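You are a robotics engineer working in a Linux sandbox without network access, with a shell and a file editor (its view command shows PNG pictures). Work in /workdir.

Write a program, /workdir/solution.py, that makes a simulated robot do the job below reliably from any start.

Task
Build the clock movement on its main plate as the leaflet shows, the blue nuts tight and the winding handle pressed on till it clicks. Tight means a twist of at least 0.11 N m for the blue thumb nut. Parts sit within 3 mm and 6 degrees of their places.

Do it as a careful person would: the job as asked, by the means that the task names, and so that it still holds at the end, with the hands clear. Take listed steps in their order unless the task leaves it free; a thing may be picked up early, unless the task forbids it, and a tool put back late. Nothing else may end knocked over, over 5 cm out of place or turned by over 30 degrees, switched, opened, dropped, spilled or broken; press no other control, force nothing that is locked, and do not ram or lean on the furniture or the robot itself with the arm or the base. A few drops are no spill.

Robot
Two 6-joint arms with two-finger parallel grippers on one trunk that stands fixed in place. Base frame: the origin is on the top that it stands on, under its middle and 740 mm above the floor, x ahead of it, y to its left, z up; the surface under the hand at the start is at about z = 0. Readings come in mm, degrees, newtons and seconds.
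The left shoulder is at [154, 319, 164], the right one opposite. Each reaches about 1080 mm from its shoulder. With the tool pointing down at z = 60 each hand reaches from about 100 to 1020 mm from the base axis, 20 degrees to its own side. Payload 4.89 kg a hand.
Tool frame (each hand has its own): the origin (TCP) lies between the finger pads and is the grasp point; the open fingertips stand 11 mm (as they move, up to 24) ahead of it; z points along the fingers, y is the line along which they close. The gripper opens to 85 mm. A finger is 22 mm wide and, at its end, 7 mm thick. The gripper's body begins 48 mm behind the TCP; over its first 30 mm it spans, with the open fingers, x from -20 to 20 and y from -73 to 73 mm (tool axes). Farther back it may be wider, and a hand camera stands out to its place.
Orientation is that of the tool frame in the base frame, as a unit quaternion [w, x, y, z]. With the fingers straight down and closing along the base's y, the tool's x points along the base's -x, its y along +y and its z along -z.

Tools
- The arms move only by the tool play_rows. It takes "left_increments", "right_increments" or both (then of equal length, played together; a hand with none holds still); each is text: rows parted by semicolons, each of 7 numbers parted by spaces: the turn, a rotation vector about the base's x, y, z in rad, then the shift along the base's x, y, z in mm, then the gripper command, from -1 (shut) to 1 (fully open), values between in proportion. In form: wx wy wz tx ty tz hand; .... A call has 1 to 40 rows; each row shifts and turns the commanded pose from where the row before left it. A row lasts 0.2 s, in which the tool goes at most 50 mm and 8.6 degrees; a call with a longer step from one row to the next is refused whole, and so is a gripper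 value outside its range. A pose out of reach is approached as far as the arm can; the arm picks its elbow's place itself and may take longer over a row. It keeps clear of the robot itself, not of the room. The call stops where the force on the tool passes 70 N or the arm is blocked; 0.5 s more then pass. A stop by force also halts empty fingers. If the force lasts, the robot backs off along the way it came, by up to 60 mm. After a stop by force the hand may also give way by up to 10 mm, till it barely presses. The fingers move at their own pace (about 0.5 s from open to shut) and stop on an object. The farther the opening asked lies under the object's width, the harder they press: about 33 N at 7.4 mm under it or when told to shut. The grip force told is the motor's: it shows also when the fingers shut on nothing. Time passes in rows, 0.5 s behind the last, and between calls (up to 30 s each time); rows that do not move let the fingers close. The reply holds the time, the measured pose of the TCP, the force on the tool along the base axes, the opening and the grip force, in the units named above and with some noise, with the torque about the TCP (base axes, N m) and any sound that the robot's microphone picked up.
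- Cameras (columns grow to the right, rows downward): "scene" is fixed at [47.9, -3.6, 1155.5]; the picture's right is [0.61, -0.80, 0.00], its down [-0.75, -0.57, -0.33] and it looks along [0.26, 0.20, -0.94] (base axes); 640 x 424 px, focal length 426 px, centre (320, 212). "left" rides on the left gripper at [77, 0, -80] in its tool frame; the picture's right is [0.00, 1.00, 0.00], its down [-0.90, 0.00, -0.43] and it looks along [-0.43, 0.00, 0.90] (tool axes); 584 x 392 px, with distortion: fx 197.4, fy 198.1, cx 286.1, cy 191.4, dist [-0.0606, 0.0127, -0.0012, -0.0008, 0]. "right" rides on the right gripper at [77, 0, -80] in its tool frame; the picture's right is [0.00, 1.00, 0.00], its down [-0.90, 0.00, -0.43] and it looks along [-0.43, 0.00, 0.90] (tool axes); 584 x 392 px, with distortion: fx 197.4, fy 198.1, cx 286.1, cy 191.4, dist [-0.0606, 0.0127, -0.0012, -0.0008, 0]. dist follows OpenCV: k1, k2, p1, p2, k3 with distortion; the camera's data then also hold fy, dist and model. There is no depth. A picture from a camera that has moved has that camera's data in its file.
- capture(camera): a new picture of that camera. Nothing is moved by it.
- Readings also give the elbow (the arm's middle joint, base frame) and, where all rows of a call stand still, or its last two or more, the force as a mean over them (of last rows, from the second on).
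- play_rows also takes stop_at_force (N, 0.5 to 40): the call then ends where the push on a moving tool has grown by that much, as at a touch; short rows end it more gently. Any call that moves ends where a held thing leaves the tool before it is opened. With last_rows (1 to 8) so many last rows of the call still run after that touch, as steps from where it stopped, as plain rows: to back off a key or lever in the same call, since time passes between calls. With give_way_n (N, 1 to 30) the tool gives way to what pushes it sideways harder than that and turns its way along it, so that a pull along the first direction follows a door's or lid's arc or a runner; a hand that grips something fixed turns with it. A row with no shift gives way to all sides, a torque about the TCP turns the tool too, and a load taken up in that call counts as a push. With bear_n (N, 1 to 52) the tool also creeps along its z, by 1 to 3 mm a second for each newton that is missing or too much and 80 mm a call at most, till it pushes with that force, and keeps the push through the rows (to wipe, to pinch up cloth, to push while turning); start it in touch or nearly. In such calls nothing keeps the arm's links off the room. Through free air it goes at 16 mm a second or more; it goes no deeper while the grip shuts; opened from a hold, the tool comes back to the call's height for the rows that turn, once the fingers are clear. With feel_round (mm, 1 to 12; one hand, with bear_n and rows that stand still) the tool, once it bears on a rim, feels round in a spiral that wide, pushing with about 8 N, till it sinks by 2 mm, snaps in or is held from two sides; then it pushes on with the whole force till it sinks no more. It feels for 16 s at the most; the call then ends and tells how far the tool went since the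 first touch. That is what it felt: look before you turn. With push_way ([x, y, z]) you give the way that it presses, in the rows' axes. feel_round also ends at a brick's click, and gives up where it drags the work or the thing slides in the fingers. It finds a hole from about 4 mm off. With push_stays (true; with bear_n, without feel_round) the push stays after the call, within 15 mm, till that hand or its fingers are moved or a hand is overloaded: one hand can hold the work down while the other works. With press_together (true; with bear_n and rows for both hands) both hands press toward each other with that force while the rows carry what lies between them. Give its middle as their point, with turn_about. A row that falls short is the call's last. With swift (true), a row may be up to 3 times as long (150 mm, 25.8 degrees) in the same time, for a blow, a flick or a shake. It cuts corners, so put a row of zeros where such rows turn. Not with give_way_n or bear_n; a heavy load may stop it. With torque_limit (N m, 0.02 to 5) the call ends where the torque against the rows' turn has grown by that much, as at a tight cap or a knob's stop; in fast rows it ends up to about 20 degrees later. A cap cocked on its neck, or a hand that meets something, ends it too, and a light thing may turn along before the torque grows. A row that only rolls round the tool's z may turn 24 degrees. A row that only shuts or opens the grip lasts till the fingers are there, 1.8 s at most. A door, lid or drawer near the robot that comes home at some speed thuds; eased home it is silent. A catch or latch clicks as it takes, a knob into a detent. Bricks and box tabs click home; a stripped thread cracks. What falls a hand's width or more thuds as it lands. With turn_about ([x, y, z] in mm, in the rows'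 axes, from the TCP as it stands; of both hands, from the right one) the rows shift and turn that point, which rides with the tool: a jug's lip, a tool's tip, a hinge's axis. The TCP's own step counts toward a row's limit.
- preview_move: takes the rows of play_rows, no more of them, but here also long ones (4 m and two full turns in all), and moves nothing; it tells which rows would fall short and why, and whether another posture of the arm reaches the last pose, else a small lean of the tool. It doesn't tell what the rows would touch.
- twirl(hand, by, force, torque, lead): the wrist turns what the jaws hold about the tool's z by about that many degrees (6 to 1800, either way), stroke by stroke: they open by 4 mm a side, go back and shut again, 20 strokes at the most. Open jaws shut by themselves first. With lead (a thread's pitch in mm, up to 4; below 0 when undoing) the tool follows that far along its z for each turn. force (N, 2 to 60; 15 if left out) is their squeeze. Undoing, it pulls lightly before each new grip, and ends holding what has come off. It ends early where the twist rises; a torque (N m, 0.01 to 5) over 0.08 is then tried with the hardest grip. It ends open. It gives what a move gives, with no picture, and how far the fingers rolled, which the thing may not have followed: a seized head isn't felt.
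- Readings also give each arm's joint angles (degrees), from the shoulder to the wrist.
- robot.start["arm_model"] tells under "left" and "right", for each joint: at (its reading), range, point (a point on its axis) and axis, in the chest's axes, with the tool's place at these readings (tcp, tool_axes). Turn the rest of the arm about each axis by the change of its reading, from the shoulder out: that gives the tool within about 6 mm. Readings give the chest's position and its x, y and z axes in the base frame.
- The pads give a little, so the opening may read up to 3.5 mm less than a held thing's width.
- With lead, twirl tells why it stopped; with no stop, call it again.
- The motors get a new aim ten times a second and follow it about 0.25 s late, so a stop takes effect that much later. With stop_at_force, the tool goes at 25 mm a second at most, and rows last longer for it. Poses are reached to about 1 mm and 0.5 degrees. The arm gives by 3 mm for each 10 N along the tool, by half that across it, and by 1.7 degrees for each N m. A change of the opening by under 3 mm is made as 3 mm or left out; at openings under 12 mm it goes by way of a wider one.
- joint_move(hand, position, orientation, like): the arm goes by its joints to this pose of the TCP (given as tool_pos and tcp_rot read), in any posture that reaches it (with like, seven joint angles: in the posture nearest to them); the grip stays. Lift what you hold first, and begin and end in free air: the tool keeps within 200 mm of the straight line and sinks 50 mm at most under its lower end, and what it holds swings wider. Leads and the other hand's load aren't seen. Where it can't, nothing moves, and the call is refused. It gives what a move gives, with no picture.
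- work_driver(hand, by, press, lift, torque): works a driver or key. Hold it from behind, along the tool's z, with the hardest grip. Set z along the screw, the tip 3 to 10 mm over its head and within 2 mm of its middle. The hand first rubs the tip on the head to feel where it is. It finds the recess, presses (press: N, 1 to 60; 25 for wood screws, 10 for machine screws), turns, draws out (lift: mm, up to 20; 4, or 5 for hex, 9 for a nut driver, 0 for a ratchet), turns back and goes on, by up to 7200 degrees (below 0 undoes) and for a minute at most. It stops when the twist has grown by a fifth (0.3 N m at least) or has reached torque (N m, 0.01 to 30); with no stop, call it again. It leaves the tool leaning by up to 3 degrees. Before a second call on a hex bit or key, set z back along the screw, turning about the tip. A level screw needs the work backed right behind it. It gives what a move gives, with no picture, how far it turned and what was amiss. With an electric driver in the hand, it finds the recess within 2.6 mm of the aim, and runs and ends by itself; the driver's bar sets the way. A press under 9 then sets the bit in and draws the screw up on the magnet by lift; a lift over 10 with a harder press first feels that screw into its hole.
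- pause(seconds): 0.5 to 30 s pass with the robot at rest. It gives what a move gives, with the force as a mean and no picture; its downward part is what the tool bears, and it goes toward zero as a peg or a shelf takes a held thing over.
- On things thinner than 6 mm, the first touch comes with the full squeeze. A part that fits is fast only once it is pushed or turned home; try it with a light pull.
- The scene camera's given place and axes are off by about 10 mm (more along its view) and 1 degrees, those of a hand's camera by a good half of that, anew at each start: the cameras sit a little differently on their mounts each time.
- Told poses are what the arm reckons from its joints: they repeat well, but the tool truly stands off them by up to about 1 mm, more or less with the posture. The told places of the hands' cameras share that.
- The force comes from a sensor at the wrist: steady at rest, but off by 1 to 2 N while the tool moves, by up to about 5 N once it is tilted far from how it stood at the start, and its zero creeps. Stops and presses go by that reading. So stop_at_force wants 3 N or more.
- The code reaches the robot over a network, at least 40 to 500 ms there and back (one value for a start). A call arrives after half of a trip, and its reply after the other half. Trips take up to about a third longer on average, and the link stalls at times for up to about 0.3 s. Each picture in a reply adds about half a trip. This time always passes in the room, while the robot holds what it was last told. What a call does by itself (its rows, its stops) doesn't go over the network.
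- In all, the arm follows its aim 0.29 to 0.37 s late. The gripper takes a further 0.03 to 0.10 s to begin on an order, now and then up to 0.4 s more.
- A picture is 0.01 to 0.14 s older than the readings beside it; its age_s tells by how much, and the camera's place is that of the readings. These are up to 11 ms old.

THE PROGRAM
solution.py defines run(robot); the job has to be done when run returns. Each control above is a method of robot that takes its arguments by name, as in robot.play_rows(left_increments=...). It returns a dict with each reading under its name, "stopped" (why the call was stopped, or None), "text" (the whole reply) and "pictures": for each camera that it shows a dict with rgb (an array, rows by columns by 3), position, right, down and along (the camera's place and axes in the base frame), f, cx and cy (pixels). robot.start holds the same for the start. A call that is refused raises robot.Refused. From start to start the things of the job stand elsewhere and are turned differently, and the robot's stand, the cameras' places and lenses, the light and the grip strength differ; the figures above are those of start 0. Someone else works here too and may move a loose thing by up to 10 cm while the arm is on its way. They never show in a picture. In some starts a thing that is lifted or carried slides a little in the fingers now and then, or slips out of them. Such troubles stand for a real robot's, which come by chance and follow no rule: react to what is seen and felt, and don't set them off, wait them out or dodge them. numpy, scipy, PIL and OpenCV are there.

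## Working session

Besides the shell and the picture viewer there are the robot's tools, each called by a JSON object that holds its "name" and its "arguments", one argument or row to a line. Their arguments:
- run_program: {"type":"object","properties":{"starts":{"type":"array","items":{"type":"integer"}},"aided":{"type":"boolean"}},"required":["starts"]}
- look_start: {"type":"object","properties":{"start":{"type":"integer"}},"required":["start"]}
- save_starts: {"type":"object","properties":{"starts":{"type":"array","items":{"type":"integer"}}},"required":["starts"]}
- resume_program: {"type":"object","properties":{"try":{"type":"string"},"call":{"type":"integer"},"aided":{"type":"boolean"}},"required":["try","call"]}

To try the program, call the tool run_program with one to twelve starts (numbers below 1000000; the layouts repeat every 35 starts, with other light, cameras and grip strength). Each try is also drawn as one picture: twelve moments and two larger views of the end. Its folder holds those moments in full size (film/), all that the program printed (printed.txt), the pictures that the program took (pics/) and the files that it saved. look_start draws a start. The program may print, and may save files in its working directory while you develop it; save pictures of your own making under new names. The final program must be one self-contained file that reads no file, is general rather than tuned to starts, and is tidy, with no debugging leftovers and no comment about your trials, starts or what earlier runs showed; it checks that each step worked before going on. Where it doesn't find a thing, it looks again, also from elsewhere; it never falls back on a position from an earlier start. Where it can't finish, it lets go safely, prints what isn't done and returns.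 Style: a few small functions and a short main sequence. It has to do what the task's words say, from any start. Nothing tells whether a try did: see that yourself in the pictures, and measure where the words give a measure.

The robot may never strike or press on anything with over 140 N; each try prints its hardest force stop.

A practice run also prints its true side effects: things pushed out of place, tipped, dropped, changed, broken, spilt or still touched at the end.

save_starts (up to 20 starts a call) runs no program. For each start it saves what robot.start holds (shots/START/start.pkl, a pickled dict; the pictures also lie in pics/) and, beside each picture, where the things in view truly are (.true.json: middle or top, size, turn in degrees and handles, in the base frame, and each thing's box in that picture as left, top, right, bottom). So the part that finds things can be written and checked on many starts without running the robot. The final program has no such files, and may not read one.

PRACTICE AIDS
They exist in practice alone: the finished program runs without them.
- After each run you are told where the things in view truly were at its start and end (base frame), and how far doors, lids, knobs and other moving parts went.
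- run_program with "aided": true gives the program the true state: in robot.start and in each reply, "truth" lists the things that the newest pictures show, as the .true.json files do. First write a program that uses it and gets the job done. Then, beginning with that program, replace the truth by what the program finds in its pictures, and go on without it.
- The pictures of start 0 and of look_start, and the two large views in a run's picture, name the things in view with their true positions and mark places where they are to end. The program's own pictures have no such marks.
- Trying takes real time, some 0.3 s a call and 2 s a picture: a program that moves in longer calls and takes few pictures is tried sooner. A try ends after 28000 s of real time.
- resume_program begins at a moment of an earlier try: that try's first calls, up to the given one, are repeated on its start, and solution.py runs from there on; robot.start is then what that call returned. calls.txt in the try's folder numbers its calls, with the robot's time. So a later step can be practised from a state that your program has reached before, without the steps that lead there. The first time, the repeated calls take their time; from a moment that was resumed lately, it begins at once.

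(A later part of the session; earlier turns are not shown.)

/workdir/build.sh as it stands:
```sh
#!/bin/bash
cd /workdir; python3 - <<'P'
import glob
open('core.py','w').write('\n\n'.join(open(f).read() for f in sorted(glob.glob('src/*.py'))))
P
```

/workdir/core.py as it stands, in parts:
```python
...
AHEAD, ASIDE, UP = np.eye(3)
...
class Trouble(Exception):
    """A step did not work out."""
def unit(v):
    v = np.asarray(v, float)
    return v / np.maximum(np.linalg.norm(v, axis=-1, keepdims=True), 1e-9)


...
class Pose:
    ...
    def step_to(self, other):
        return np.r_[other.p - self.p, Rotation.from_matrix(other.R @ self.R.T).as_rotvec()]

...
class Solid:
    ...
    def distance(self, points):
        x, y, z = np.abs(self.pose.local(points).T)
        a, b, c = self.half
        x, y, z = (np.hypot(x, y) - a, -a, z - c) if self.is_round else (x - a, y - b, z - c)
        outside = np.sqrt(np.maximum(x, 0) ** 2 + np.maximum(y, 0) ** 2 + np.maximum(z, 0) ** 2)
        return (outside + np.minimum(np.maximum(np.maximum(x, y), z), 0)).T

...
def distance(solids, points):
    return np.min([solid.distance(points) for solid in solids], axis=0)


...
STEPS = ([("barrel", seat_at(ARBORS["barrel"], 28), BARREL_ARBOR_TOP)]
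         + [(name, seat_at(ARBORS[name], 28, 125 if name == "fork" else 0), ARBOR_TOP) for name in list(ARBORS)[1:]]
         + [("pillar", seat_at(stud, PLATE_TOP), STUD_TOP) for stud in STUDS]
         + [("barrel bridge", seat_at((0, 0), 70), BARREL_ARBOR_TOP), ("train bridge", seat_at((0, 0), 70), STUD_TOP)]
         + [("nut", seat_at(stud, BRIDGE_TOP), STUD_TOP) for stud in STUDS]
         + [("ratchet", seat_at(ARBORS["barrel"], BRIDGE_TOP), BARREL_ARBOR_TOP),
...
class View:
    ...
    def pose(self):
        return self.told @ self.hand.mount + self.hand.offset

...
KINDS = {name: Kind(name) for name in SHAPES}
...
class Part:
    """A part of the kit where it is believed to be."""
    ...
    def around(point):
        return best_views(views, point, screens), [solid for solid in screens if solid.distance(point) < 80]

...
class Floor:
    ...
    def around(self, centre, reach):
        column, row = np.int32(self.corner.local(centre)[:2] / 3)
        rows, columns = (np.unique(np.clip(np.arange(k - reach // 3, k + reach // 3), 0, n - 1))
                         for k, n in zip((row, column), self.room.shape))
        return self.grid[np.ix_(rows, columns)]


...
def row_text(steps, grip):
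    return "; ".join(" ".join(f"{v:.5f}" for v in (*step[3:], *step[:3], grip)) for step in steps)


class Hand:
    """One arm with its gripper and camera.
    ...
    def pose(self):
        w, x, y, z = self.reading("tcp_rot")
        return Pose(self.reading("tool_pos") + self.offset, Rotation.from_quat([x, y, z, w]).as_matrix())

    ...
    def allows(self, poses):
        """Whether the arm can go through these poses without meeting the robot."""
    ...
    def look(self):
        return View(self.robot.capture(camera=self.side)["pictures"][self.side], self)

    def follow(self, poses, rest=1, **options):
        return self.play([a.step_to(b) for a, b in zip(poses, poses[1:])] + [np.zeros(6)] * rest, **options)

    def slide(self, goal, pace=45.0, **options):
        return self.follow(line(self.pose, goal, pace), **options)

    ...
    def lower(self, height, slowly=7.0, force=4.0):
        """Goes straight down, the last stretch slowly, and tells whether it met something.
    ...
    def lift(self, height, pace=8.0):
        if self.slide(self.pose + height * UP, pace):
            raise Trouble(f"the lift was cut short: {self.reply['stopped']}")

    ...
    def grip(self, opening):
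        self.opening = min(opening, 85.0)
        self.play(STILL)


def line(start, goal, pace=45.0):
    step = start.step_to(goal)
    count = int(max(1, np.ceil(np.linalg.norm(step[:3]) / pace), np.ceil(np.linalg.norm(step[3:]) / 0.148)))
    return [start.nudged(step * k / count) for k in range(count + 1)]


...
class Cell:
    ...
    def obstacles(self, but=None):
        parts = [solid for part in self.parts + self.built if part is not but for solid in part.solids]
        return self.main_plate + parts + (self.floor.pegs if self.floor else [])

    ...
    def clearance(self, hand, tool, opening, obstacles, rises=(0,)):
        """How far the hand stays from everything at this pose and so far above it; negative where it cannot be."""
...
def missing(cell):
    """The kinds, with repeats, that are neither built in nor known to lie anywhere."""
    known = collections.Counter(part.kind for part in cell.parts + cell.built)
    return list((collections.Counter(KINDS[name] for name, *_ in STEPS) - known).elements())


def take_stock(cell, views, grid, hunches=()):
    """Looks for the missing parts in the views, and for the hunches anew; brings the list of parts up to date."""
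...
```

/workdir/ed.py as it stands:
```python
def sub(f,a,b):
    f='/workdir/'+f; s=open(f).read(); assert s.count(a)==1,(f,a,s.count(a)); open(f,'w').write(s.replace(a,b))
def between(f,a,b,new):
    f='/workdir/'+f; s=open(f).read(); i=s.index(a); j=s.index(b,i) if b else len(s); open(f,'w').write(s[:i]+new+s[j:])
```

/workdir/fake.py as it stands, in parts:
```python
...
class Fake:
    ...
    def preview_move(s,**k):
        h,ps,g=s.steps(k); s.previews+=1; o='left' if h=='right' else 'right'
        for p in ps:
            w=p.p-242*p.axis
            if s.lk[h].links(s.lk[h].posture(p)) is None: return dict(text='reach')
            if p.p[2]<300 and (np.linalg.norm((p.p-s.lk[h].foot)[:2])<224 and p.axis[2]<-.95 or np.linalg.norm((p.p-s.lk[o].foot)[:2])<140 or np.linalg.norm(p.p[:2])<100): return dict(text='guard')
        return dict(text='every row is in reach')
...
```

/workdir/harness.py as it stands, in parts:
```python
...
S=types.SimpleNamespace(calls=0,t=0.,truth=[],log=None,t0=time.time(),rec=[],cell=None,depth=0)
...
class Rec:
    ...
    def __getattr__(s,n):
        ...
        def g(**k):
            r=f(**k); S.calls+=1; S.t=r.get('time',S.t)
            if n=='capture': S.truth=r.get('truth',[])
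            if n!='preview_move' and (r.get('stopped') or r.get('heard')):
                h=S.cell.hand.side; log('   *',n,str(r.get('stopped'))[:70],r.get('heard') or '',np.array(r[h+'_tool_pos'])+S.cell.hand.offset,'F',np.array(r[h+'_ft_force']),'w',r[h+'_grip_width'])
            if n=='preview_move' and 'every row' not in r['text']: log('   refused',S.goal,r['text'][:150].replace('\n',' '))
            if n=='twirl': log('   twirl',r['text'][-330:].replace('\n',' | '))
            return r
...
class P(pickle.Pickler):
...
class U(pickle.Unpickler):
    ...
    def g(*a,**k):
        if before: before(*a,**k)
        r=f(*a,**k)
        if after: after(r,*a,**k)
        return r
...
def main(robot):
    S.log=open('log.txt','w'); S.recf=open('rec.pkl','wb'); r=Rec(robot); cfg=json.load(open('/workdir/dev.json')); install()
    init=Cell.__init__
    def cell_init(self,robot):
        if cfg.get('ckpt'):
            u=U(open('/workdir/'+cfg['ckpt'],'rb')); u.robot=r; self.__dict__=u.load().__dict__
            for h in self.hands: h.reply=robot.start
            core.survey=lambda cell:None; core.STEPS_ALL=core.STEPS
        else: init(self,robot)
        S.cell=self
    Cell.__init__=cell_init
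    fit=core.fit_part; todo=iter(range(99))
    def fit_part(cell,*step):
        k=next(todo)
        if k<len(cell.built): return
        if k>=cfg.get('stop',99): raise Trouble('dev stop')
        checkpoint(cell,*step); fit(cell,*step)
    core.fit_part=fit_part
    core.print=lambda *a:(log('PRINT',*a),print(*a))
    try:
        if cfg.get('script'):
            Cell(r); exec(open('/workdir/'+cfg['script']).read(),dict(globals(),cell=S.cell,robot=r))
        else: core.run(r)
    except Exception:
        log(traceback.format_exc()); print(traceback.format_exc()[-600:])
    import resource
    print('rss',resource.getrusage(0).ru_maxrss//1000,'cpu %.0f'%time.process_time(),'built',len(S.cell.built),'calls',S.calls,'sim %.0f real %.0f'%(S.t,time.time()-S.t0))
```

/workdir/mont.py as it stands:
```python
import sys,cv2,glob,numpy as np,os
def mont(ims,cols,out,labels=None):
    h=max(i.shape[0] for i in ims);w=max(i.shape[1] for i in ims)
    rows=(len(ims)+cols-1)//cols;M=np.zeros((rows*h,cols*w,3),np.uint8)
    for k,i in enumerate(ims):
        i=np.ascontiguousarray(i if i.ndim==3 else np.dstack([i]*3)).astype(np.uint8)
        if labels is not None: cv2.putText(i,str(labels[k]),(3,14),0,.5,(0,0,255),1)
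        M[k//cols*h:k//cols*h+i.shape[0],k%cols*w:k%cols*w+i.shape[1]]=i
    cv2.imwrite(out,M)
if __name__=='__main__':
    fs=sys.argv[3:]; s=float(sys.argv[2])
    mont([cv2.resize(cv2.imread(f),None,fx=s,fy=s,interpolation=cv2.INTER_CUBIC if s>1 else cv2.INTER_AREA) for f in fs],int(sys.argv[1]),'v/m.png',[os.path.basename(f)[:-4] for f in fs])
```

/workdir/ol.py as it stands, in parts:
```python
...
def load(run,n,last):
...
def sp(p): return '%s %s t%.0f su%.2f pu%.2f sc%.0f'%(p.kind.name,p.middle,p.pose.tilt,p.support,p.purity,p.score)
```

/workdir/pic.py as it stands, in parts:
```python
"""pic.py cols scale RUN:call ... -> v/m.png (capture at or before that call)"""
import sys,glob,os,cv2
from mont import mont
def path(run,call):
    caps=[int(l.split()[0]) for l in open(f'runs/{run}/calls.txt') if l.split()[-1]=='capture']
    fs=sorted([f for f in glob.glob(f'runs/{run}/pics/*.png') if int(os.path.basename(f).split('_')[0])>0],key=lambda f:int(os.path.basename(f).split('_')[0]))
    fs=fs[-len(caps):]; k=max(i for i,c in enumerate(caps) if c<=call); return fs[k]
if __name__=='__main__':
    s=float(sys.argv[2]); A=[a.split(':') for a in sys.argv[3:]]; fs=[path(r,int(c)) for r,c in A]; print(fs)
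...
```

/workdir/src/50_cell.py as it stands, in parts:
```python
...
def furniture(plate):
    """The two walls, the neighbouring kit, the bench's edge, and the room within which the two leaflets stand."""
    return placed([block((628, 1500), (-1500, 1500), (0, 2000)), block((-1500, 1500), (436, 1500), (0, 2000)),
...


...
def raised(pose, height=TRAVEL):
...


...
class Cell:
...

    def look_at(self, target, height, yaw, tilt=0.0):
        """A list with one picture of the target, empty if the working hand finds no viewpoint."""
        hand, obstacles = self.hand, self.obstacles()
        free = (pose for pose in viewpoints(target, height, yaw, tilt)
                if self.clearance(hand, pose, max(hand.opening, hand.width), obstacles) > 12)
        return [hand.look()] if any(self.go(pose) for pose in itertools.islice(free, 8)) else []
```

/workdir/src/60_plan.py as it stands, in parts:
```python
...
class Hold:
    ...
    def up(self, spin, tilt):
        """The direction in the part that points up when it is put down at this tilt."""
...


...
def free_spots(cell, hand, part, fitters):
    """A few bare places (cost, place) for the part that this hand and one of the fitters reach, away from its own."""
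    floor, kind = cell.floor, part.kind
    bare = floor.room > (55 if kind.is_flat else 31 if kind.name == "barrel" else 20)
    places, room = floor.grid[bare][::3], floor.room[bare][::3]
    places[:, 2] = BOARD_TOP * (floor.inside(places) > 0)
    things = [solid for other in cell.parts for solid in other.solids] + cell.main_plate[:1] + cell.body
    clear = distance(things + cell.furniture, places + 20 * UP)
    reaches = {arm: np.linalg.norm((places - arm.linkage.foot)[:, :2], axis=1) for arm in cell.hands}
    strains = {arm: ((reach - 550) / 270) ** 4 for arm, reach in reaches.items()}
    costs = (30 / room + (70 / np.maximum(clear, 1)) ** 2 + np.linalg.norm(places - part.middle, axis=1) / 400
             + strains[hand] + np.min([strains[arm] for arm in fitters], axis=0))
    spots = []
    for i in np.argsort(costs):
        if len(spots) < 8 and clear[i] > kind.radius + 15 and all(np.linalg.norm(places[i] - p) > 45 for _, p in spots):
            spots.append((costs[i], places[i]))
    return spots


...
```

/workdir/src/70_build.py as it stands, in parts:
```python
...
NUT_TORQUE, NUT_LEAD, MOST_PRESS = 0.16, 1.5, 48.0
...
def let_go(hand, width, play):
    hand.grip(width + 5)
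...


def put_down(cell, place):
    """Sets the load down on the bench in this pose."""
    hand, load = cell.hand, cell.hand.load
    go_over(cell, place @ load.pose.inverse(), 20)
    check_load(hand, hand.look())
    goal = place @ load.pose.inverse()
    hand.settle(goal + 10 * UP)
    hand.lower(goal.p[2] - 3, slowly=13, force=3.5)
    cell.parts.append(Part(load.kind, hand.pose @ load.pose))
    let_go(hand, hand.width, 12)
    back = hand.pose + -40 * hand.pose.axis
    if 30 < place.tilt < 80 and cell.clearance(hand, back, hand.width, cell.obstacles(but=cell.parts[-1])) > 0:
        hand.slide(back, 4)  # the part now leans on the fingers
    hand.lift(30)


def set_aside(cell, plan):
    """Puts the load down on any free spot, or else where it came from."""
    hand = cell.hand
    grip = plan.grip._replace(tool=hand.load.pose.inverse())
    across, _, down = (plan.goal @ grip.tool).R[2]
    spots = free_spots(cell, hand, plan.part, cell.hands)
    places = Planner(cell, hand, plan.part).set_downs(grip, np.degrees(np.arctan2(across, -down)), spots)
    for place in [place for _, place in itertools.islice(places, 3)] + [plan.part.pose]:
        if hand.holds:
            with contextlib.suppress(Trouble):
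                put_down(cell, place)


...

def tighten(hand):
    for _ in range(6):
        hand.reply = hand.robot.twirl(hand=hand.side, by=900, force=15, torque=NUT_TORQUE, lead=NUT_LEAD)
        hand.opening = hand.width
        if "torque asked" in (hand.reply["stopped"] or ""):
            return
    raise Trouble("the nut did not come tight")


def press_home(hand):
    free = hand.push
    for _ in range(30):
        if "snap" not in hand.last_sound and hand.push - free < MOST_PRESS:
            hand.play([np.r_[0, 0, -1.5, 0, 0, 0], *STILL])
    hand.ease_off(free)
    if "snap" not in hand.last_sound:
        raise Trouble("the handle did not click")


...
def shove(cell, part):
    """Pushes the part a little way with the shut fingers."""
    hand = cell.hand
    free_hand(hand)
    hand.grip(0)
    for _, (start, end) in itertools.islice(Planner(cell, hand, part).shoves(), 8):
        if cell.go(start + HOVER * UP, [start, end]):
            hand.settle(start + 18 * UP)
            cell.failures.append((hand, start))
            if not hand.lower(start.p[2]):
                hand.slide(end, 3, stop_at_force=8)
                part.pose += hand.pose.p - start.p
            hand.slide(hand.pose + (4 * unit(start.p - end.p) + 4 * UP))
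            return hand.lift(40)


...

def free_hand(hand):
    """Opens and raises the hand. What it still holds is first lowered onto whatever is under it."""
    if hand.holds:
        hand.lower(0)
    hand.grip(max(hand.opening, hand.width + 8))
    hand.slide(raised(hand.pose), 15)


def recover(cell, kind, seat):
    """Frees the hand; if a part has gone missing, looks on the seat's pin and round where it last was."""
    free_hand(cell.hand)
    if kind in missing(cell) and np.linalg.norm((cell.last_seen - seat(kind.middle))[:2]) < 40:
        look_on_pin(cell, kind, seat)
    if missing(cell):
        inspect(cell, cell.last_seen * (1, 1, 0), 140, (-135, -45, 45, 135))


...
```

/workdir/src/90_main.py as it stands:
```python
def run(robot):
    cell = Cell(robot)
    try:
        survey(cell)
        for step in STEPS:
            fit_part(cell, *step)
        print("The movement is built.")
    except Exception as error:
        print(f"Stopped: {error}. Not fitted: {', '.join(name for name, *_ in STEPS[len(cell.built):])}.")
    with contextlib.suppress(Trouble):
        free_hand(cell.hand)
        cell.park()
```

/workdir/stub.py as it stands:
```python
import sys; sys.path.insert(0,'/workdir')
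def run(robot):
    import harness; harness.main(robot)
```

View /workdir/v/m.png

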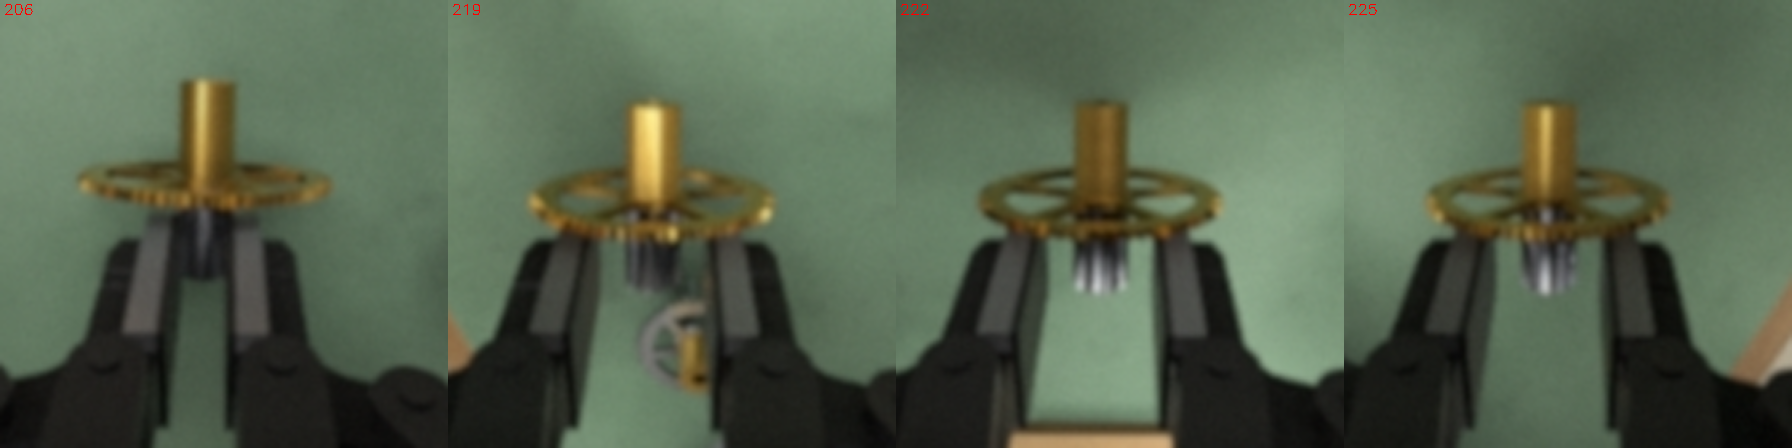

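```bash
cd /workdir && awk '$NF=="capture" && $1>330 && $1<620 {printf "%s ",$1}' runs/034_start232/calls.txt; echo; cat > t10.py <<'P'
from ol import *
run='034_start232'; cell,V=load(run,22,105); print(cell.plate.p)
K=KINDS['centre']; C=caps(run)
for calls in ((177,180,183),(188,191,194),(230,233,236,239),(254,257,266),(321,324,330)):
    views=V(*calls); cell.parts=[]; cell.built=[Part(KINDS[n],cell.plate@s) for n,s,e in STEPS[:1]]
    for p in take_stock(cell,views,cell.floor.around(np.array((30,260,0)),100)):
        if p.kind is K: print(calls,sp(p),p.pose.axis)
for c in [199,206,335]+[c for c in C if 335<c<620]:
    v,=V(c,width=30); t=v.hand.pose; print(c,v.hand.side,t.p,'s%.0f'%(180-t.tilt),end=' | ')
P
export OMP_NUM_THREADS=1 OPENBLAS_NUM_THREADS=1; python3 t10.py; sed -i 's/^caps=list.*//' t9.py; cat > t9.py <<'P'
import cv2,numpy as np,sys
from pic import path
from mont import mont
run=sys.argv[1]; caps=[int(l.split()[0]) for l in open(f'runs/{run}/calls.txt') if l.split()[-1]=='capture']
caps=[c for c in caps if int(sys.argv[2])<=c<=int(sys.argv[3])][:18]
mont([cv2.resize(cv2.imread(path(run,c))[:330,60:520],None,fx=.68,fy=.68,interpolation=cv2.INTER_AREA) for c in caps],6,'v/m.png',[str(c) for c in caps])
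P
python3 t9.py 034_start232 331 620
```

```text
335 
[241.9  20.1  -0. ]
(177, 180, 183) centre [ 83.6 263.4  21.2] t133 su0.38 pu1.81 sc1539 [-0.7  0.2 -0.7]
(188, 191, 194) centre [ 85.1 264.5  19.7] t133 su0.47 pu1.97 sc1741 [-0.7  0.1 -0.7]
(230, 233, 236, 239) centre [-20.2 283.4  17.1] t46 su0.45 pu1.83 sc1520 [-0.3  0.6  0.7]
(254, 257, 266) centre [-20.4 283.5  17.9] t46 su0.44 pu1.99 sc1649 [-0.3  0.6  0.7]
(321, 324, 330) centre [ -5.4 297.2  18.2] t46 su0.45 pu1.97 sc1621 [0.2 0.7 0.7]
199 right [ 87.3 257.5  98.3] s26 | 206 right [-15.  208.6  58.6] s34 | 335 right [ -8.5 297.4  84.5] s12 | 
```

View /workdir/v/m.png

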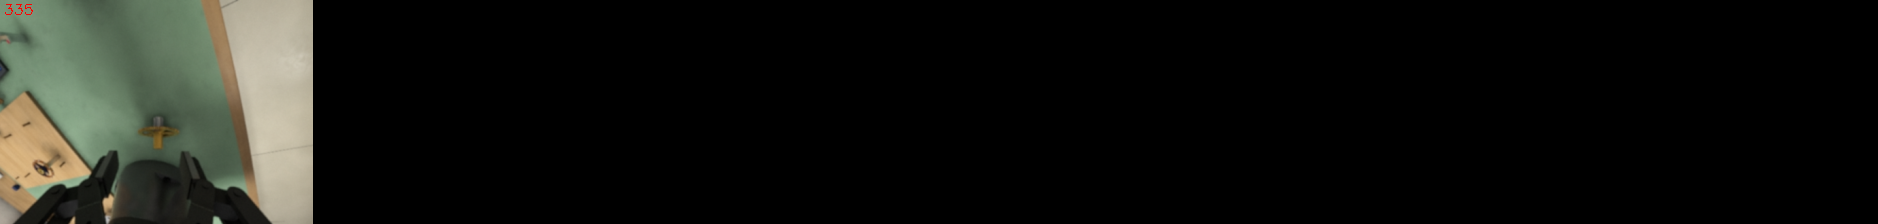

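```bash
cd /workdir && awk '$1>=335 && $1<=760 {k=substr($4,1,2); if(k!=p){printf "%s:%d:%s ",$1,$2,k}; p=k} END{print ""}' runs/034_start232/calls.txt; cat > solution.py <<'P'
import sys; sys.path.insert(0,'/workdir')
def run(robot):
    import core, numpy as np
    from core import Hand,Cell,raised,line,row_text,UP,Pose
    np.set_printoptions(precision=1,suppress=True)
    r=robot.start; print(r['right_tool_pos'],r['right_tcp_rot'],r['right_grip_width'],r['stopped'],r['right_joint angles'],r['left_joint angles'])
    print(r['text'][-300:])
    h=Hand(robot,'right'); h.opening=h.width
    for d in ((0,0,0),(0,0,5),(0,0,40),(0,0,100),(0,-5,0),(0,-40,0),(0,-100,0),(40,-40,0),(0,0,-40)):
        poses=line(h.pose,h.pose+np.array(d,float),20)
        rows=row_text([a.step_to(b) for a,b in zip(poses,poses[1:])],h.opening/42.5-1)
        print(d,robot.preview_move(right_increments=rows)['text'][:330].replace('\n',' '))
P
```

```text
335:619:ca 336:621:pl 345:639:pr 417:659:pl 419:665:pr 491:685:pl 493:691:pr 565:710:pl 567:716:pr 639:736:pl 641:743:pr 713:762:pl 715:769:pr 
```

{"name": "resume_program", "arguments": {
  "try": "034_start232",
  "call": 344
}}

```text
start 232: the program ran to its end; ended at 637 s after 9 calls; force stops 0; side effects: none; picture: runs/036_start232/film.png
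truly, at the start (base frame, mm): mainspring barrel middle [95.0, -6.0, 21.0], turned -81.0 degrees; third wheel middle [244.0, 143.0, 19.0], turned -124.0 degrees; fourth wheel middle [-5.0, 124.0, 21.0], turned -9.0 degrees; escape wheel middle [312.0, 190.0, 29.0], turned 134.0 degrees; pallet fork middle [107.0, 115.0, 21.0], turned 83.0 degrees; balance wheel middle [208.0, 285.0, 29.0], turned 46.0 degrees; ratchet wheel middle [441.0, 225.0, 14.0], turned -72.0 degrees; barrel bridge middle [366.0, -198.0, 20.0], turned -76.0 degrees; train bridge middle [211.0, -260.0, 20.0], turned -76.0 degrees; brass pillar middle [424.0, 72.0, 30.0], turned -179.0 degrees; brass pillar middle [105.0, -87.0, 22.0], turned -42.0 degrees; brass pillar middle [338.0, -48.0, 22.0], turned 28.0 degrees; brass pillar middle [216.0, -90.0, 28.0], turned -173.0 degrees; blue thumb nut middle [293.0, 144.0, 7.0], turned 82.0 degrees; blue thumb nut middle [459.0, 49.0, 7.0], turned 19.0 degrees; blue thumb nut middle [483.0, 333.0, 7.0], turned -178.0 degrees
truly, at the end (base frame, mm): mainspring barrel middle [234.0, 78.0, 49.0], turned -64.0 degrees; centre wheel middle [-6.0, 298.0, 18.0], turned -58.0 degrees; third wheel middle [244.0, 143.0, 19.0], turned -124.0 degrees; fourth wheel middle [-5.0, 124.0, 21.0], turned -9.0 degrees; escape wheel middle [312.0, 190.0, 29.0], turned 134.0 degrees; pallet fork middle [107.0, 115.0, 21.0], turned 83.0 degrees; balance wheel middle [208.0, 285.0, 29.0], turned 46.0 degrees; ratchet wheel middle [441.0, 225.0, 14.0], turned -72.0 degrees; barrel bridge middle [366.0, -198.0, 20.0], turned -76.0 degrees; train bridge middle [211.0, -260.0, 20.0], turned -76.0 degrees; brass pillar middle [424.0, 72.0, 30.0], turned -179.0 degrees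; brass pillar middle [338.0, -48.0, 22.0], turned 28.0 degrees; brass pillar middle [216.0, -90.0, 28.0], turned -173.0 degrees; blue thumb nut middle [293.0, 144.0, 7.0], turned 82.0 degrees; blue thumb nut middle [459.0, 49.0, 7.0], turned 19.0 degrees; blue thumb nut middle [483.0, 333.0, 7.0], turned -178.0 degrees
[-10.0, 296.2, 60.3] [0.083, -0.526, 0.844, -0.06] 68.9 None [88.8, 40.2, 0.0, 78.8, 118.4, 101.8, 25.0] [90.0, -0.6, 0.0, 28.6, 28.0, 90.0, -0.1]
1]
right hand out of reach, approached as far as the arm can: row 2 (row 2: the arm would meet the other arm; short by 9.0 mm and 0.0 degrees)
right joints allow a turn about the tool's z of: [0.0, 0.0]
chest position: [0.0, 0.0, 164.2]
chest axes: [[1.0, 0.0, 0.0], [0.0, 1.0, 0.0], [0.0, 0.0, 1.0]]
(0, 0, 0) every row is in reach
(0, 0, 5) right hand would fall short: row 1 (row 1: the arm would meet the other arm; short by 5.0 mm and 0.0 degrees; no clear posture reaches the last pose from here; it does with the tool turned by [7.0, 13.0, 1.0] degrees about the base axes)
(0, 0, 40) right hand would fall short: row 1, 2 (row 1: the arm would meet the other arm; short by 20.0 mm and 0.0 degrees; no clear posture reaches the last pose from here; it does with the tool turned by [7.0, 13.0, 1.0] degrees about the base axes)
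(0, 0, 100) right hand would fall short: row 1, 2, 3, 4, 5, 6 (row 1: the arm would meet the other arm; short by 17.0 mm and 0.0 degrees; another posture of the arm reaches the last pose)
(0, -5, 0) every row is in reach
(0, -40, 0) every row is in reach
(0, -100, 0) every row is in reach
(40, -40, 0) every row is in reach
(0, 0, -40) every row is in reach
```

```bash
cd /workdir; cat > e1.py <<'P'
from ed import *
f='src/50_cell.py'
sub(f,'''    def look_at(self, target''','''    def rise(self):
        """Raises the hand, by way of a step toward the plate where it is too near the robot to go straight up."""
        start = self.hand.pose
        for shift in (0, 15, 40, 80):
            step = shift * unit((self.plate.p - start.p) * (1, 1, 0)) if shift else 0
            poses = line(start, start + step, 15) + line(start + step, raised(start) + 2 * step, 15)[1:]
            if self.hand.allows(poses):
                self.hand.follow(poses)
                return

    def look_at(self, target''')
f='src/70_build.py'
between(f,'def free_hand(','def recover(','''def free_hand(cell):
    """Opens and raises the hand. What it still holds is first lowered onto whatever is under it."""
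    hand = cell.hand
    if hand.holds:
        hand.lower(0)
    hand.grip(max(hand.opening, hand.width + 8))
    cell.rise()


''')
sub(f,'    free_hand(hand)\n','    free_hand(cell)\n')
sub(f,'    free_hand(cell.hand)\n','    free_hand(cell)\n')
sub('src/90_main.py','free_hand(cell.hand)','free_hand(cell)')
between(f,'def tighten(','def press_home(','''def tighten(hand):
    """Turns the nut until the twist is reached. The jaws end open, and wider than its head if they had hold of it."""
    for _ in range(6):
        hand.reply = hand.robot.twirl(hand=hand.side, by=900, force=15, torque=NUT_TORQUE, lead=NUT_LEAD)
        hand.opening = hand.width
        if hand.width < 21:
            break
        if "torque asked" in (hand.reply["stopped"] or ""):
            return
    raise Trouble("the nut did not come tight")


''')
f='src/60_plan.py'
sub(f,'''    reaches = {arm''','''    from_trouble = np.maximum(distance(cell.body + cell.furniture[3:4], places), 1)
    reaches = {arm''')
sub(f,'''    costs = (30 / room + (70 / np.maximum(clear, 1)) ** 2 + np.linalg.norm(places - part.middle, axis=1) / 400
             + strains[hand] + np.min([strains[arm] for arm in fitters], axis=0))
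''','''    costs = (30 / room + (70 / np.maximum(clear, 1)) ** 2 + (110 / from_trouble) ** 2 + strains[hand]
             + np.min([strains[arm] for arm in fitters], axis=0) + np.linalg.norm(places - part.middle, axis=1) / 400)
''')
P
python3 e1.py; ./build.sh; grep -h "twirl.*torque asked" runs/03[23]*/log.txt | grep -o " w [0-9.]*$" | sort | uniq -c | awk '{printf "%s(%s) ",$3,$1} END{print ""}'; cat > solution.py <<'P'
import sys; sys.path.insert(0,'/workdir')
def run(robot):
    import core, numpy as np
    from core import Hand,UP
    h=Hand(robot,'right'); w=h.width; print(h.pose.p,w,robot.start['stopped'])
    h.opening=0
    h.grip(w+5); print(h.width); h.look()
    h.slide(h.pose+-40*h.pose.axis,4); h.look()
    h.lift(30); h.look(); print(h.width)
P
```

```text
26.0(4) 26.1(1) 26.2(4) 26.3(6) 26.4(5) 26.5(7) 26.7(4) 26.8(4) 26.9(1) 27.0(4) 27.1(1) 27.2(4) 27.4(1) 27.6(2) 
```

{"name": "resume_program", "arguments": {
  "try": "034_start232",
  "call": 212
}}

```text
start 232: the program ran to its end; ended at 443 s after 6 calls; force stops 0; side effects: none; picture: runs/037_start232/film.png
truly, at the start (base frame, mm): mainspring barrel middle [95.0, -6.0, 21.0], turned -81.0 degrees; third wheel middle [244.0, 143.0, 19.0], turned -124.0 degrees; fourth wheel middle [-5.0, 124.0, 21.0], turned -9.0 degrees; escape wheel middle [312.0, 190.0, 29.0], turned 134.0 degrees; pallet fork middle [107.0, 115.0, 21.0], turned 83.0 degrees; balance wheel middle [208.0, 285.0, 29.0], turned 46.0 degrees; ratchet wheel middle [441.0, 225.0, 14.0], turned -72.0 degrees; barrel bridge middle [366.0, -198.0, 20.0], turned -76.0 degrees; train bridge middle [211.0, -260.0, 20.0], turned -76.0 degrees; brass pillar middle [424.0, 72.0, 30.0], turned -179.0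 degrees; brass pillar middle [105.0, -87.0, 22.0], turned -42.0 degrees; brass pillar middle [338.0, -48.0, 22.0], turned 28.0 degrees; brass pillar middle [216.0, -90.0, 28.0], turned -173.0 degrees; blue thumb nut middle [293.0, 144.0, 7.0], turned 82.0 degrees; blue thumb nut middle [459.0, 49.0, 7.0], turned 19.0 degrees; blue thumb nut middle [483.0, 333.0, 7.0], turned -178.0 degrees
truly, at the end (base frame, mm): mainspring barrel middle [234.0, 78.0, 49.0], turned -64.0 degrees; centre wheel middle [0.0, 204.0, 18.0], turned 17.0 degrees; third wheel middle [244.0, 143.0, 19.0], turned -124.0 degrees; fourth wheel middle [-5.0, 124.0, 21.0], turned -9.0 degrees; escape wheel middle [312.0, 190.0, 29.0], turned 134.0 degrees; pallet fork middle [107.0, 115.0, 21.0], turned 83.0 degrees; balance wheel middle [208.0, 285.0, 29.0], turned 46.0 degrees; ratchet wheel middle [441.0, 225.0, 14.0], turned -72.0 degrees; barrel bridge middle [366.0, -198.0, 20.0], turned -76.0 degrees; train bridge middle [211.0, -260.0, 20.0], turned -76.0 degrees; brass pillar middle [424.0, 72.0, 30.0], turned -179.0 degrees; brass pillar middle [105.0, -87.0, 22.0], turned -42.0 degrees; brass pillar middle [338.0, -48.0, 22.0], turned 28.0 degrees; brass pillar middle [216.0, -90.0, 28.0], turned -173.0 degrees; blue thumb nut middle [293.0, 144.0, 7.0], turned 82.0 degrees; blue thumb nut middle [459.0, 49.0, 7.0], turned 19.0 degrees
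[-14.9 208.2  39.5] 10.3 stopped in row 13 (right hand): the force on the tool changed by as much as was asked; the commanded pose now lies on the row's line, as far along as the tool got
15.6
15.6
```

```bash
cd /workdir; ls runs/037_start232/pics | tail -8; python3 - <<'P'
import glob,cv2
from mont import mont
fs=sorted(glob.glob('runs/037_start232/pics/*right.png'))[-3:]
mont([cv2.resize(cv2.imread(f)[90:290,186:386],None,fx=2,fy=2,interpolation=cv2.INTER_CUBIC) for f in fs],3,'v/m.png',['open','back','up'])
P
```

```text
249_right.json
249_right.png
251_right.json
251_right.png
253_right.json
253_right.png
```

View /workdir/v/m.png

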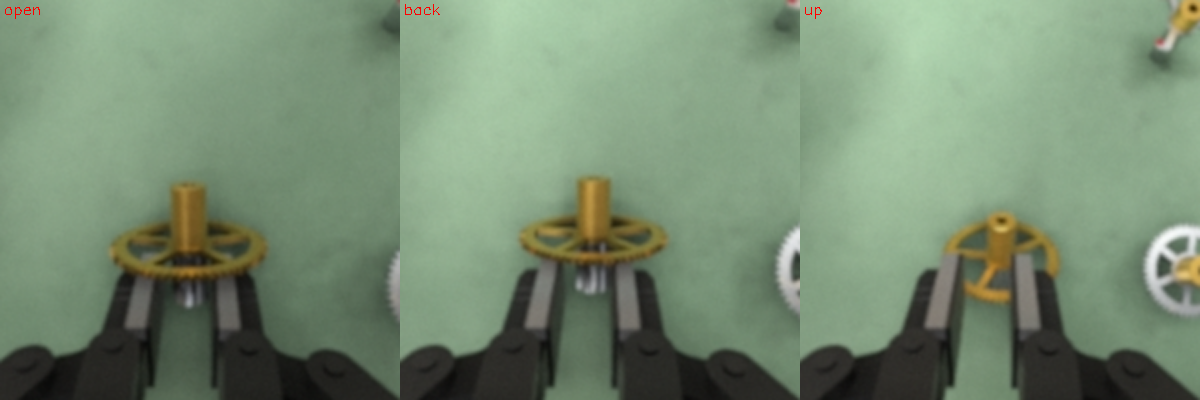

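```bash
cd /workdir; cat > solution.py <<'P'
import sys; sys.path.insert(0,'/workdir')
def run(robot):
    import core, numpy as np
    from core import Hand,UP,unit
    h=Hand(robot,'right'); w=h.width
    h.grip(w+5); h.look()
    d=unit(-h.pose.axis*(1,1,0))
    h.slide(h.pose+(22*d+5*UP),4); h.look()
    h.slide(h.pose+(23*d+5*UP),4); h.look()
    h.lift(30); h.look(); print(h.width)
P
```

```text
(no output)
```

{"name": "resume_program", "arguments": {
  "try": "034_start232",
  "call": 212
}}

```text
start 232: the program ran to its end; ended at 443 s after 8 calls; force stops 0; side effects: none; picture: runs/038_start232/film.png
truly, at the start (base frame, mm): mainspring barrel middle [95.0, -6.0, 21.0], turned -81.0 degrees; third wheel middle [244.0, 143.0, 19.0], turned -124.0 degrees; fourth wheel middle [-5.0, 124.0, 21.0], turned -9.0 degrees; escape wheel middle [312.0, 190.0, 29.0], turned 134.0 degrees; pallet fork middle [107.0, 115.0, 21.0], turned 83.0 degrees; balance wheel middle [208.0, 285.0, 29.0], turned 46.0 degrees; ratchet wheel middle [441.0, 225.0, 14.0], turned -72.0 degrees; barrel bridge middle [366.0, -198.0, 20.0], turned -76.0 degrees; train bridge middle [211.0, -260.0, 20.0], turned -76.0 degrees; brass pillar middle [424.0, 72.0, 30.0], turned -179.0 degrees; brass pillar middle [105.0, -87.0, 22.0], turned -42.0 degrees; brass pillar middle [338.0, -48.0, 22.0], turned 28.0 degrees; brass pillar middle [216.0, -90.0, 28.0], turned -173.0 degrees; blue thumb nut middle [293.0, 144.0, 7.0], turned 82.0 degrees; blue thumb nut middle [459.0, 49.0, 7.0], turned 19.0 degrees; blue thumb nut middle [483.0, 333.0, 7.0], turned -178.0 degrees
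truly, at the end (base frame, mm): mainspring barrel middle [234.0, 78.0, 49.0], turned -64.0 degrees; centre wheel middle [0.0, 204.0, 18.0], turned 15.0 degrees; third wheel middle [244.0, 143.0, 19.0], turned -124.0 degrees; fourth wheel middle [-5.0, 124.0, 21.0], turned -9.0 degrees; escape wheel middle [312.0, 190.0, 29.0], turned 134.0 degrees; pallet fork middle [107.0, 115.0, 21.0], turned 83.0 degrees; balance wheel middle [208.0, 285.0, 29.0], turned 46.0 degrees; ratchet wheel middle [441.0, 225.0, 14.0], turned -72.0 degrees; barrel bridge middle [366.0, -198.0, 20.0], turned -76.0 degrees; train bridge middle [211.0, -260.0, 20.0], turned -76.0 degrees; brass pillar middle [424.0, 72.0, 30.0], turned -179.0 degrees; brass pillar middle [105.0, -87.0, 22.0], turned -42.0 degrees; brass pillar middle [338.0, -48.0, 22.0], turned 28.0 degrees; brass pillar middle [216.0, -90.0, 28.0], turned -173.0 degrees; blue thumb nut middle [293.0, 144.0, 7.0], turned 82.0 degrees; blue thumb nut middle [459.0, 49.0, 7.0], turned 19.0 degrees
15.6
```

```bash
cd /workdir; python3 - <<'P'
import glob,cv2
from mont import mont
fs=sorted(glob.glob('runs/038_start232/pics/*right.png'))[-4:]
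mont([cv2.resize(cv2.imread(f)[90:290,186:386],None,fx=1.7,fy=1.7,interpolation=cv2.INTER_CUBIC) for f in fs],4,'v/m.png',['open','22','45','up'])
P
```

```text
(no output)
```

View /workdir/v/m.png

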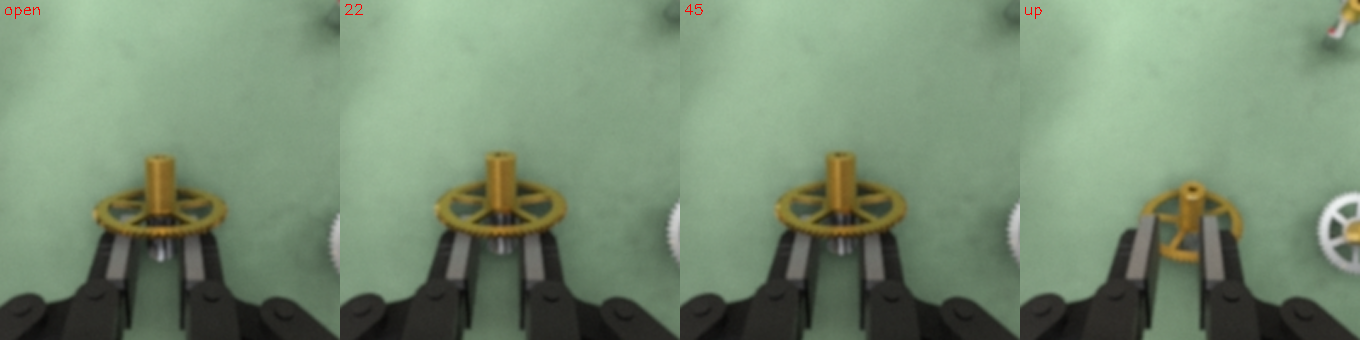

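```bash
cd /workdir && python3 - <<'P'
import glob,json
for r in ('037','038'):
    print([json.load(open(f))['position'] for f in sorted(glob.glob(f'runs/{r}_start232/pics/2[45]*right.json'))][-4:])
P
cat > solution.py <<'P'
import sys; sys.path.insert(0,'/workdir')
def run(robot):
    import core, numpy as np
    from core import Hand,UP,unit
    h=Hand(robot,'right'); w=h.width
    h.grip(w+5); h.look()
    d=unit(-h.pose.axis*(1,1,0)); print(d,h.pose.p)
    h.slide(h.pose+(22*d+5*UP),4); print(h.pose.p,h.reply['stopped'],[l for l in h.reply['text'].split('\n') if 'reach' in l])
P
```

```text
[[3.9, 207.9, 148.3], [-1.3, 207.9, 156.2], [-1.2, 207.6, 185.8]]
[[3.9, 207.9, 148.3], [-0.1, 207.8, 149.3], [0.0, 207.8, 149.2], [-0.0, 207.8, 179.0]]
```

{"name": "resume_program", "arguments": {
  "try": "034_start232",
  "call": 212
}}

```text
start 232: the program ran to its end; ended at 440 s after 3 calls; force stops 0; side effects: mv centre is still touched; picture: runs/039_start232/film.png
truly, at the start (base frame, mm): mainspring barrel middle [95.0, -6.0, 21.0], turned -81.0 degrees; third wheel middle [244.0, 143.0, 19.0], turned -124.0 degrees; fourth wheel middle [-5.0, 124.0, 21.0], turned -9.0 degrees; escape wheel middle [312.0, 190.0, 29.0], turned 134.0 degrees; pallet fork middle [107.0, 115.0, 21.0], turned 83.0 degrees; balance wheel middle [208.0, 285.0, 29.0], turned 46.0 degrees; ratchet wheel middle [441.0, 225.0, 14.0], turned -72.0 degrees; barrel bridge middle [366.0, -198.0, 20.0], turned -76.0 degrees; train bridge middle [211.0, -260.0, 20.0], turned -76.0 degrees; brass pillar middle [424.0, 72.0, 30.0], turned -179.0 degrees; brass pillar middle [105.0, -87.0, 22.0], turned -42.0 degrees; brass pillar middle [338.0, -48.0, 22.0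], turned 28.0 degrees; brass pillar middle [216.0, -90.0, 28.0], turned -173.0 degrees; blue thumb nut middle [293.0, 144.0, 7.0], turned 82.0 degrees; blue thumb nut middle [459.0, 49.0, 7.0], turned 19.0 degrees; blue thumb nut middle [483.0, 333.0, 7.0], turned -178.0 degrees
truly, at the end (base frame, mm): mainspring barrel middle [234.0, 78.0, 49.0], turned -64.0 degrees; centre wheel middle [7.0, 208.0, 23.0], turned 3.0 degrees; third wheel middle [244.0, 143.0, 19.0], turned -124.0 degrees; fourth wheel middle [-5.0, 124.0, 21.0], turned -9.0 degrees; escape wheel middle [312.0, 190.0, 29.0], turned 134.0 degrees; pallet fork middle [107.0, 115.0, 21.0], turned 83.0 degrees; balance wheel middle [208.0, 285.0, 29.0], turned 46.0 degrees; ratchet wheel middle [441.0, 225.0, 14.0], turned -72.0 degrees; barrel bridge middle [366.0, -198.0, 20.0], turned -76.0 degrees; train bridge middle [211.0, -260.0, 20.0], turned -76.0 degrees; brass pillar middle [424.0, 72.0, 30.0], turned -179.0 degrees; brass pillar middle [338.0, -48.0, 22.0], turned 28.0 degrees; brass pillar middle [216.0, -90.0, 28.0], turned -173.0 degrees; blue thumb nut middle [293.0, 144.0, 7.0], turned 82.0 degrees; blue thumb nut middle [459.0, 49.0, 7.0], turned 19.0 degrees; blue thumb nut middle [483.0, 333.0, 7.0], turned -178.0 degrees
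[-0.99999001  0.00447065  0.        ] [-14.8 208.2  39.4]
[-18.9 208.5  40.3] None ["right hand out of reach, approached as far as the arm can: row 2 (row 2: the arm would meet the robot's body; short by 4.0 mm and 0.0 degrees)"]
```

```bash
cd /workdir && cat > e1.py <<'P'
from ed import *
f='src/70_build.py'
between(f,'''    let_go(hand, hand.width, 12)''','''def set_aside(''','''    if 30 < place.tilt < 80:  # it will lean on the fingers, which must neither catch in its spokes nor tip it back
        hand.grip(hand.width + 5)
        back = hand.pose + (40 * unit(hand.pose.axis * (-1, -1, 0)) + 12 * UP)
        if cell.clearance(hand, back, hand.width, cell.obstacles(but=cell.parts[-1])) > 0:
            hand.slide(back, 4)
    else:
        let_go(hand, hand.width, 12)
    hand.lift(30)


''')
sub('harness.py',"S.t=r.get('time',S.t)\n","S.t=r.get('time',S.t)\n            if S.t>5200: raise KeyboardInterrupt('dev time limit')\n")
sub('harness.py',"    except Exception:\n","    except (Exception,KeyboardInterrupt):\n")
P
python3 e1.py; ./build.sh; cat > mkck.py <<'P'
"""mkck.py run layout built hand last-survey-call -> v/ck_run.pkl"""
from ol import *
import harness
run,n,k,side,last=sys.argv[1],int(sys.argv[2]),int(sys.argv[3]),sys.argv[4],int(sys.argv[5])
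cell,V=load(run,n,last); views=V(*[c for c in caps(run) if c<=last][1:],width=85); H={v.hand.side:v.hand for v in views}
take_stock(cell,views,cell.floor.grid)
cell.floor.pegs=[g for g in cell.floor.pegs if all(distance(p.solids,g.pose.p+5*UP)>12 for p in cell.parts)]
for name,seat,e in STEPS[:k]:
    if name!='nut': cell.parts.remove(next(p for p in cell.parts if p.kind.name==name))
    cell.built.append(Part(KINDS[name],cell.plate@seat))
exec(sys.argv[6] if len(sys.argv)>6 else '')
for h in cell.hands: h.mount,h.offset,h.robot,h.opening=H[h.side].mount,H[h.side].offset,harness.Rec(h.robot),30
cell.hand=cell.hands[side=='right']; print([sp(p) for p in cell.parts],[m.name for m in missing(cell)])
harness.P(open(f'v/ck_{run}.pkl','wb')).dump(cell)
P
export OMP_NUM_THREADS=1 OPENBLAS_NUM_THREADS=1
python3 mkck.py 034_start232 22 1 right 105 | cut -c1-1500 &
python3 mkck.py 034_start230 20 14 left 105 "cell.parts=[p for p in cell.parts if p.kind.name!='nut' or p.middle[0]>410]"; wait
cp stub.py solution.py; echo '{"ckpt":"v/ck_034_start232.pkl","stop":2}' > dev.json; python3 -c "
from pic import path
print(path('034_start232',174))"
```

```text
['ratchet [171.   96.3   5.5] t0 su0.68 pu2.19 sc1272', 'handle [116.  -98.5   4.8] t102 su0.57 pu2.12 sc1196', 'nut [422.4 -74.9  14.3] t0 su0.83 pu1.93 sc556', 'nut [466.9 -47.4  14.5] t0 su0.79 pu1.93 sc555'] ['nut']
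['train bridge [ 210.7 -260.5   19.7] t0 su0.51 pu1.60 sc3136', 'barrel bridge [ 365.7 -198.    20.5] t0 su0.65 pu1.86 sc2245', 'ratchet [441.1 224.7  13.4] t0 su0.62 pu2.14 sc1140', 'centre [ 13.7 292.3  19.9] t0 su0.53 pu1.68 sc1276', 'pillar [104.6 -87.3  22.1] t0 su0.66 pu1.91 sc797', 'handle [383.9 106.9  12.2] t102 su0.53 pu1.85 sc1120', 'nut [292.8 143.6   6.7] t0 su0.68 pu2.24 sc642', 'pillar [423.6  71.8  29.4] t0 su0.57 pu1.58 sc728', 'nut [407.8 -84.7  13.8] t0 su0.70 pu2.05 sc585', 'fourth [ -4.9 123.7  21.6] t0 su0.51 pu1.90 sc741', 'pillar [337.9 -47.9  21.5] t0 su0.58 pu1.57 sc554', 'escape [312.  190.   28.3] t0 su0.49 pu1.33 sc631', 'fork [107.5 115.3  20.3] t0 su0.50 pu1.79 sc591', 'nut [482.9 332.7   5.4] t0 su0.55 pu1.72 sc473', 'nut [458.3  48.8   5.5] t0 su0.57 pu1.68 sc452', 'pillar [215.9 -89.5  27.6] t0 su0.65 pu1.30 sc382', 'balance [208.1 284.7  28.4] t0 su0.45 pu0.64 sc593', 'third [244.1 143.2  18.4] t67 su0.45 pu1.04 sc592'] []
runs/034_start232/pics/204_right.png
```

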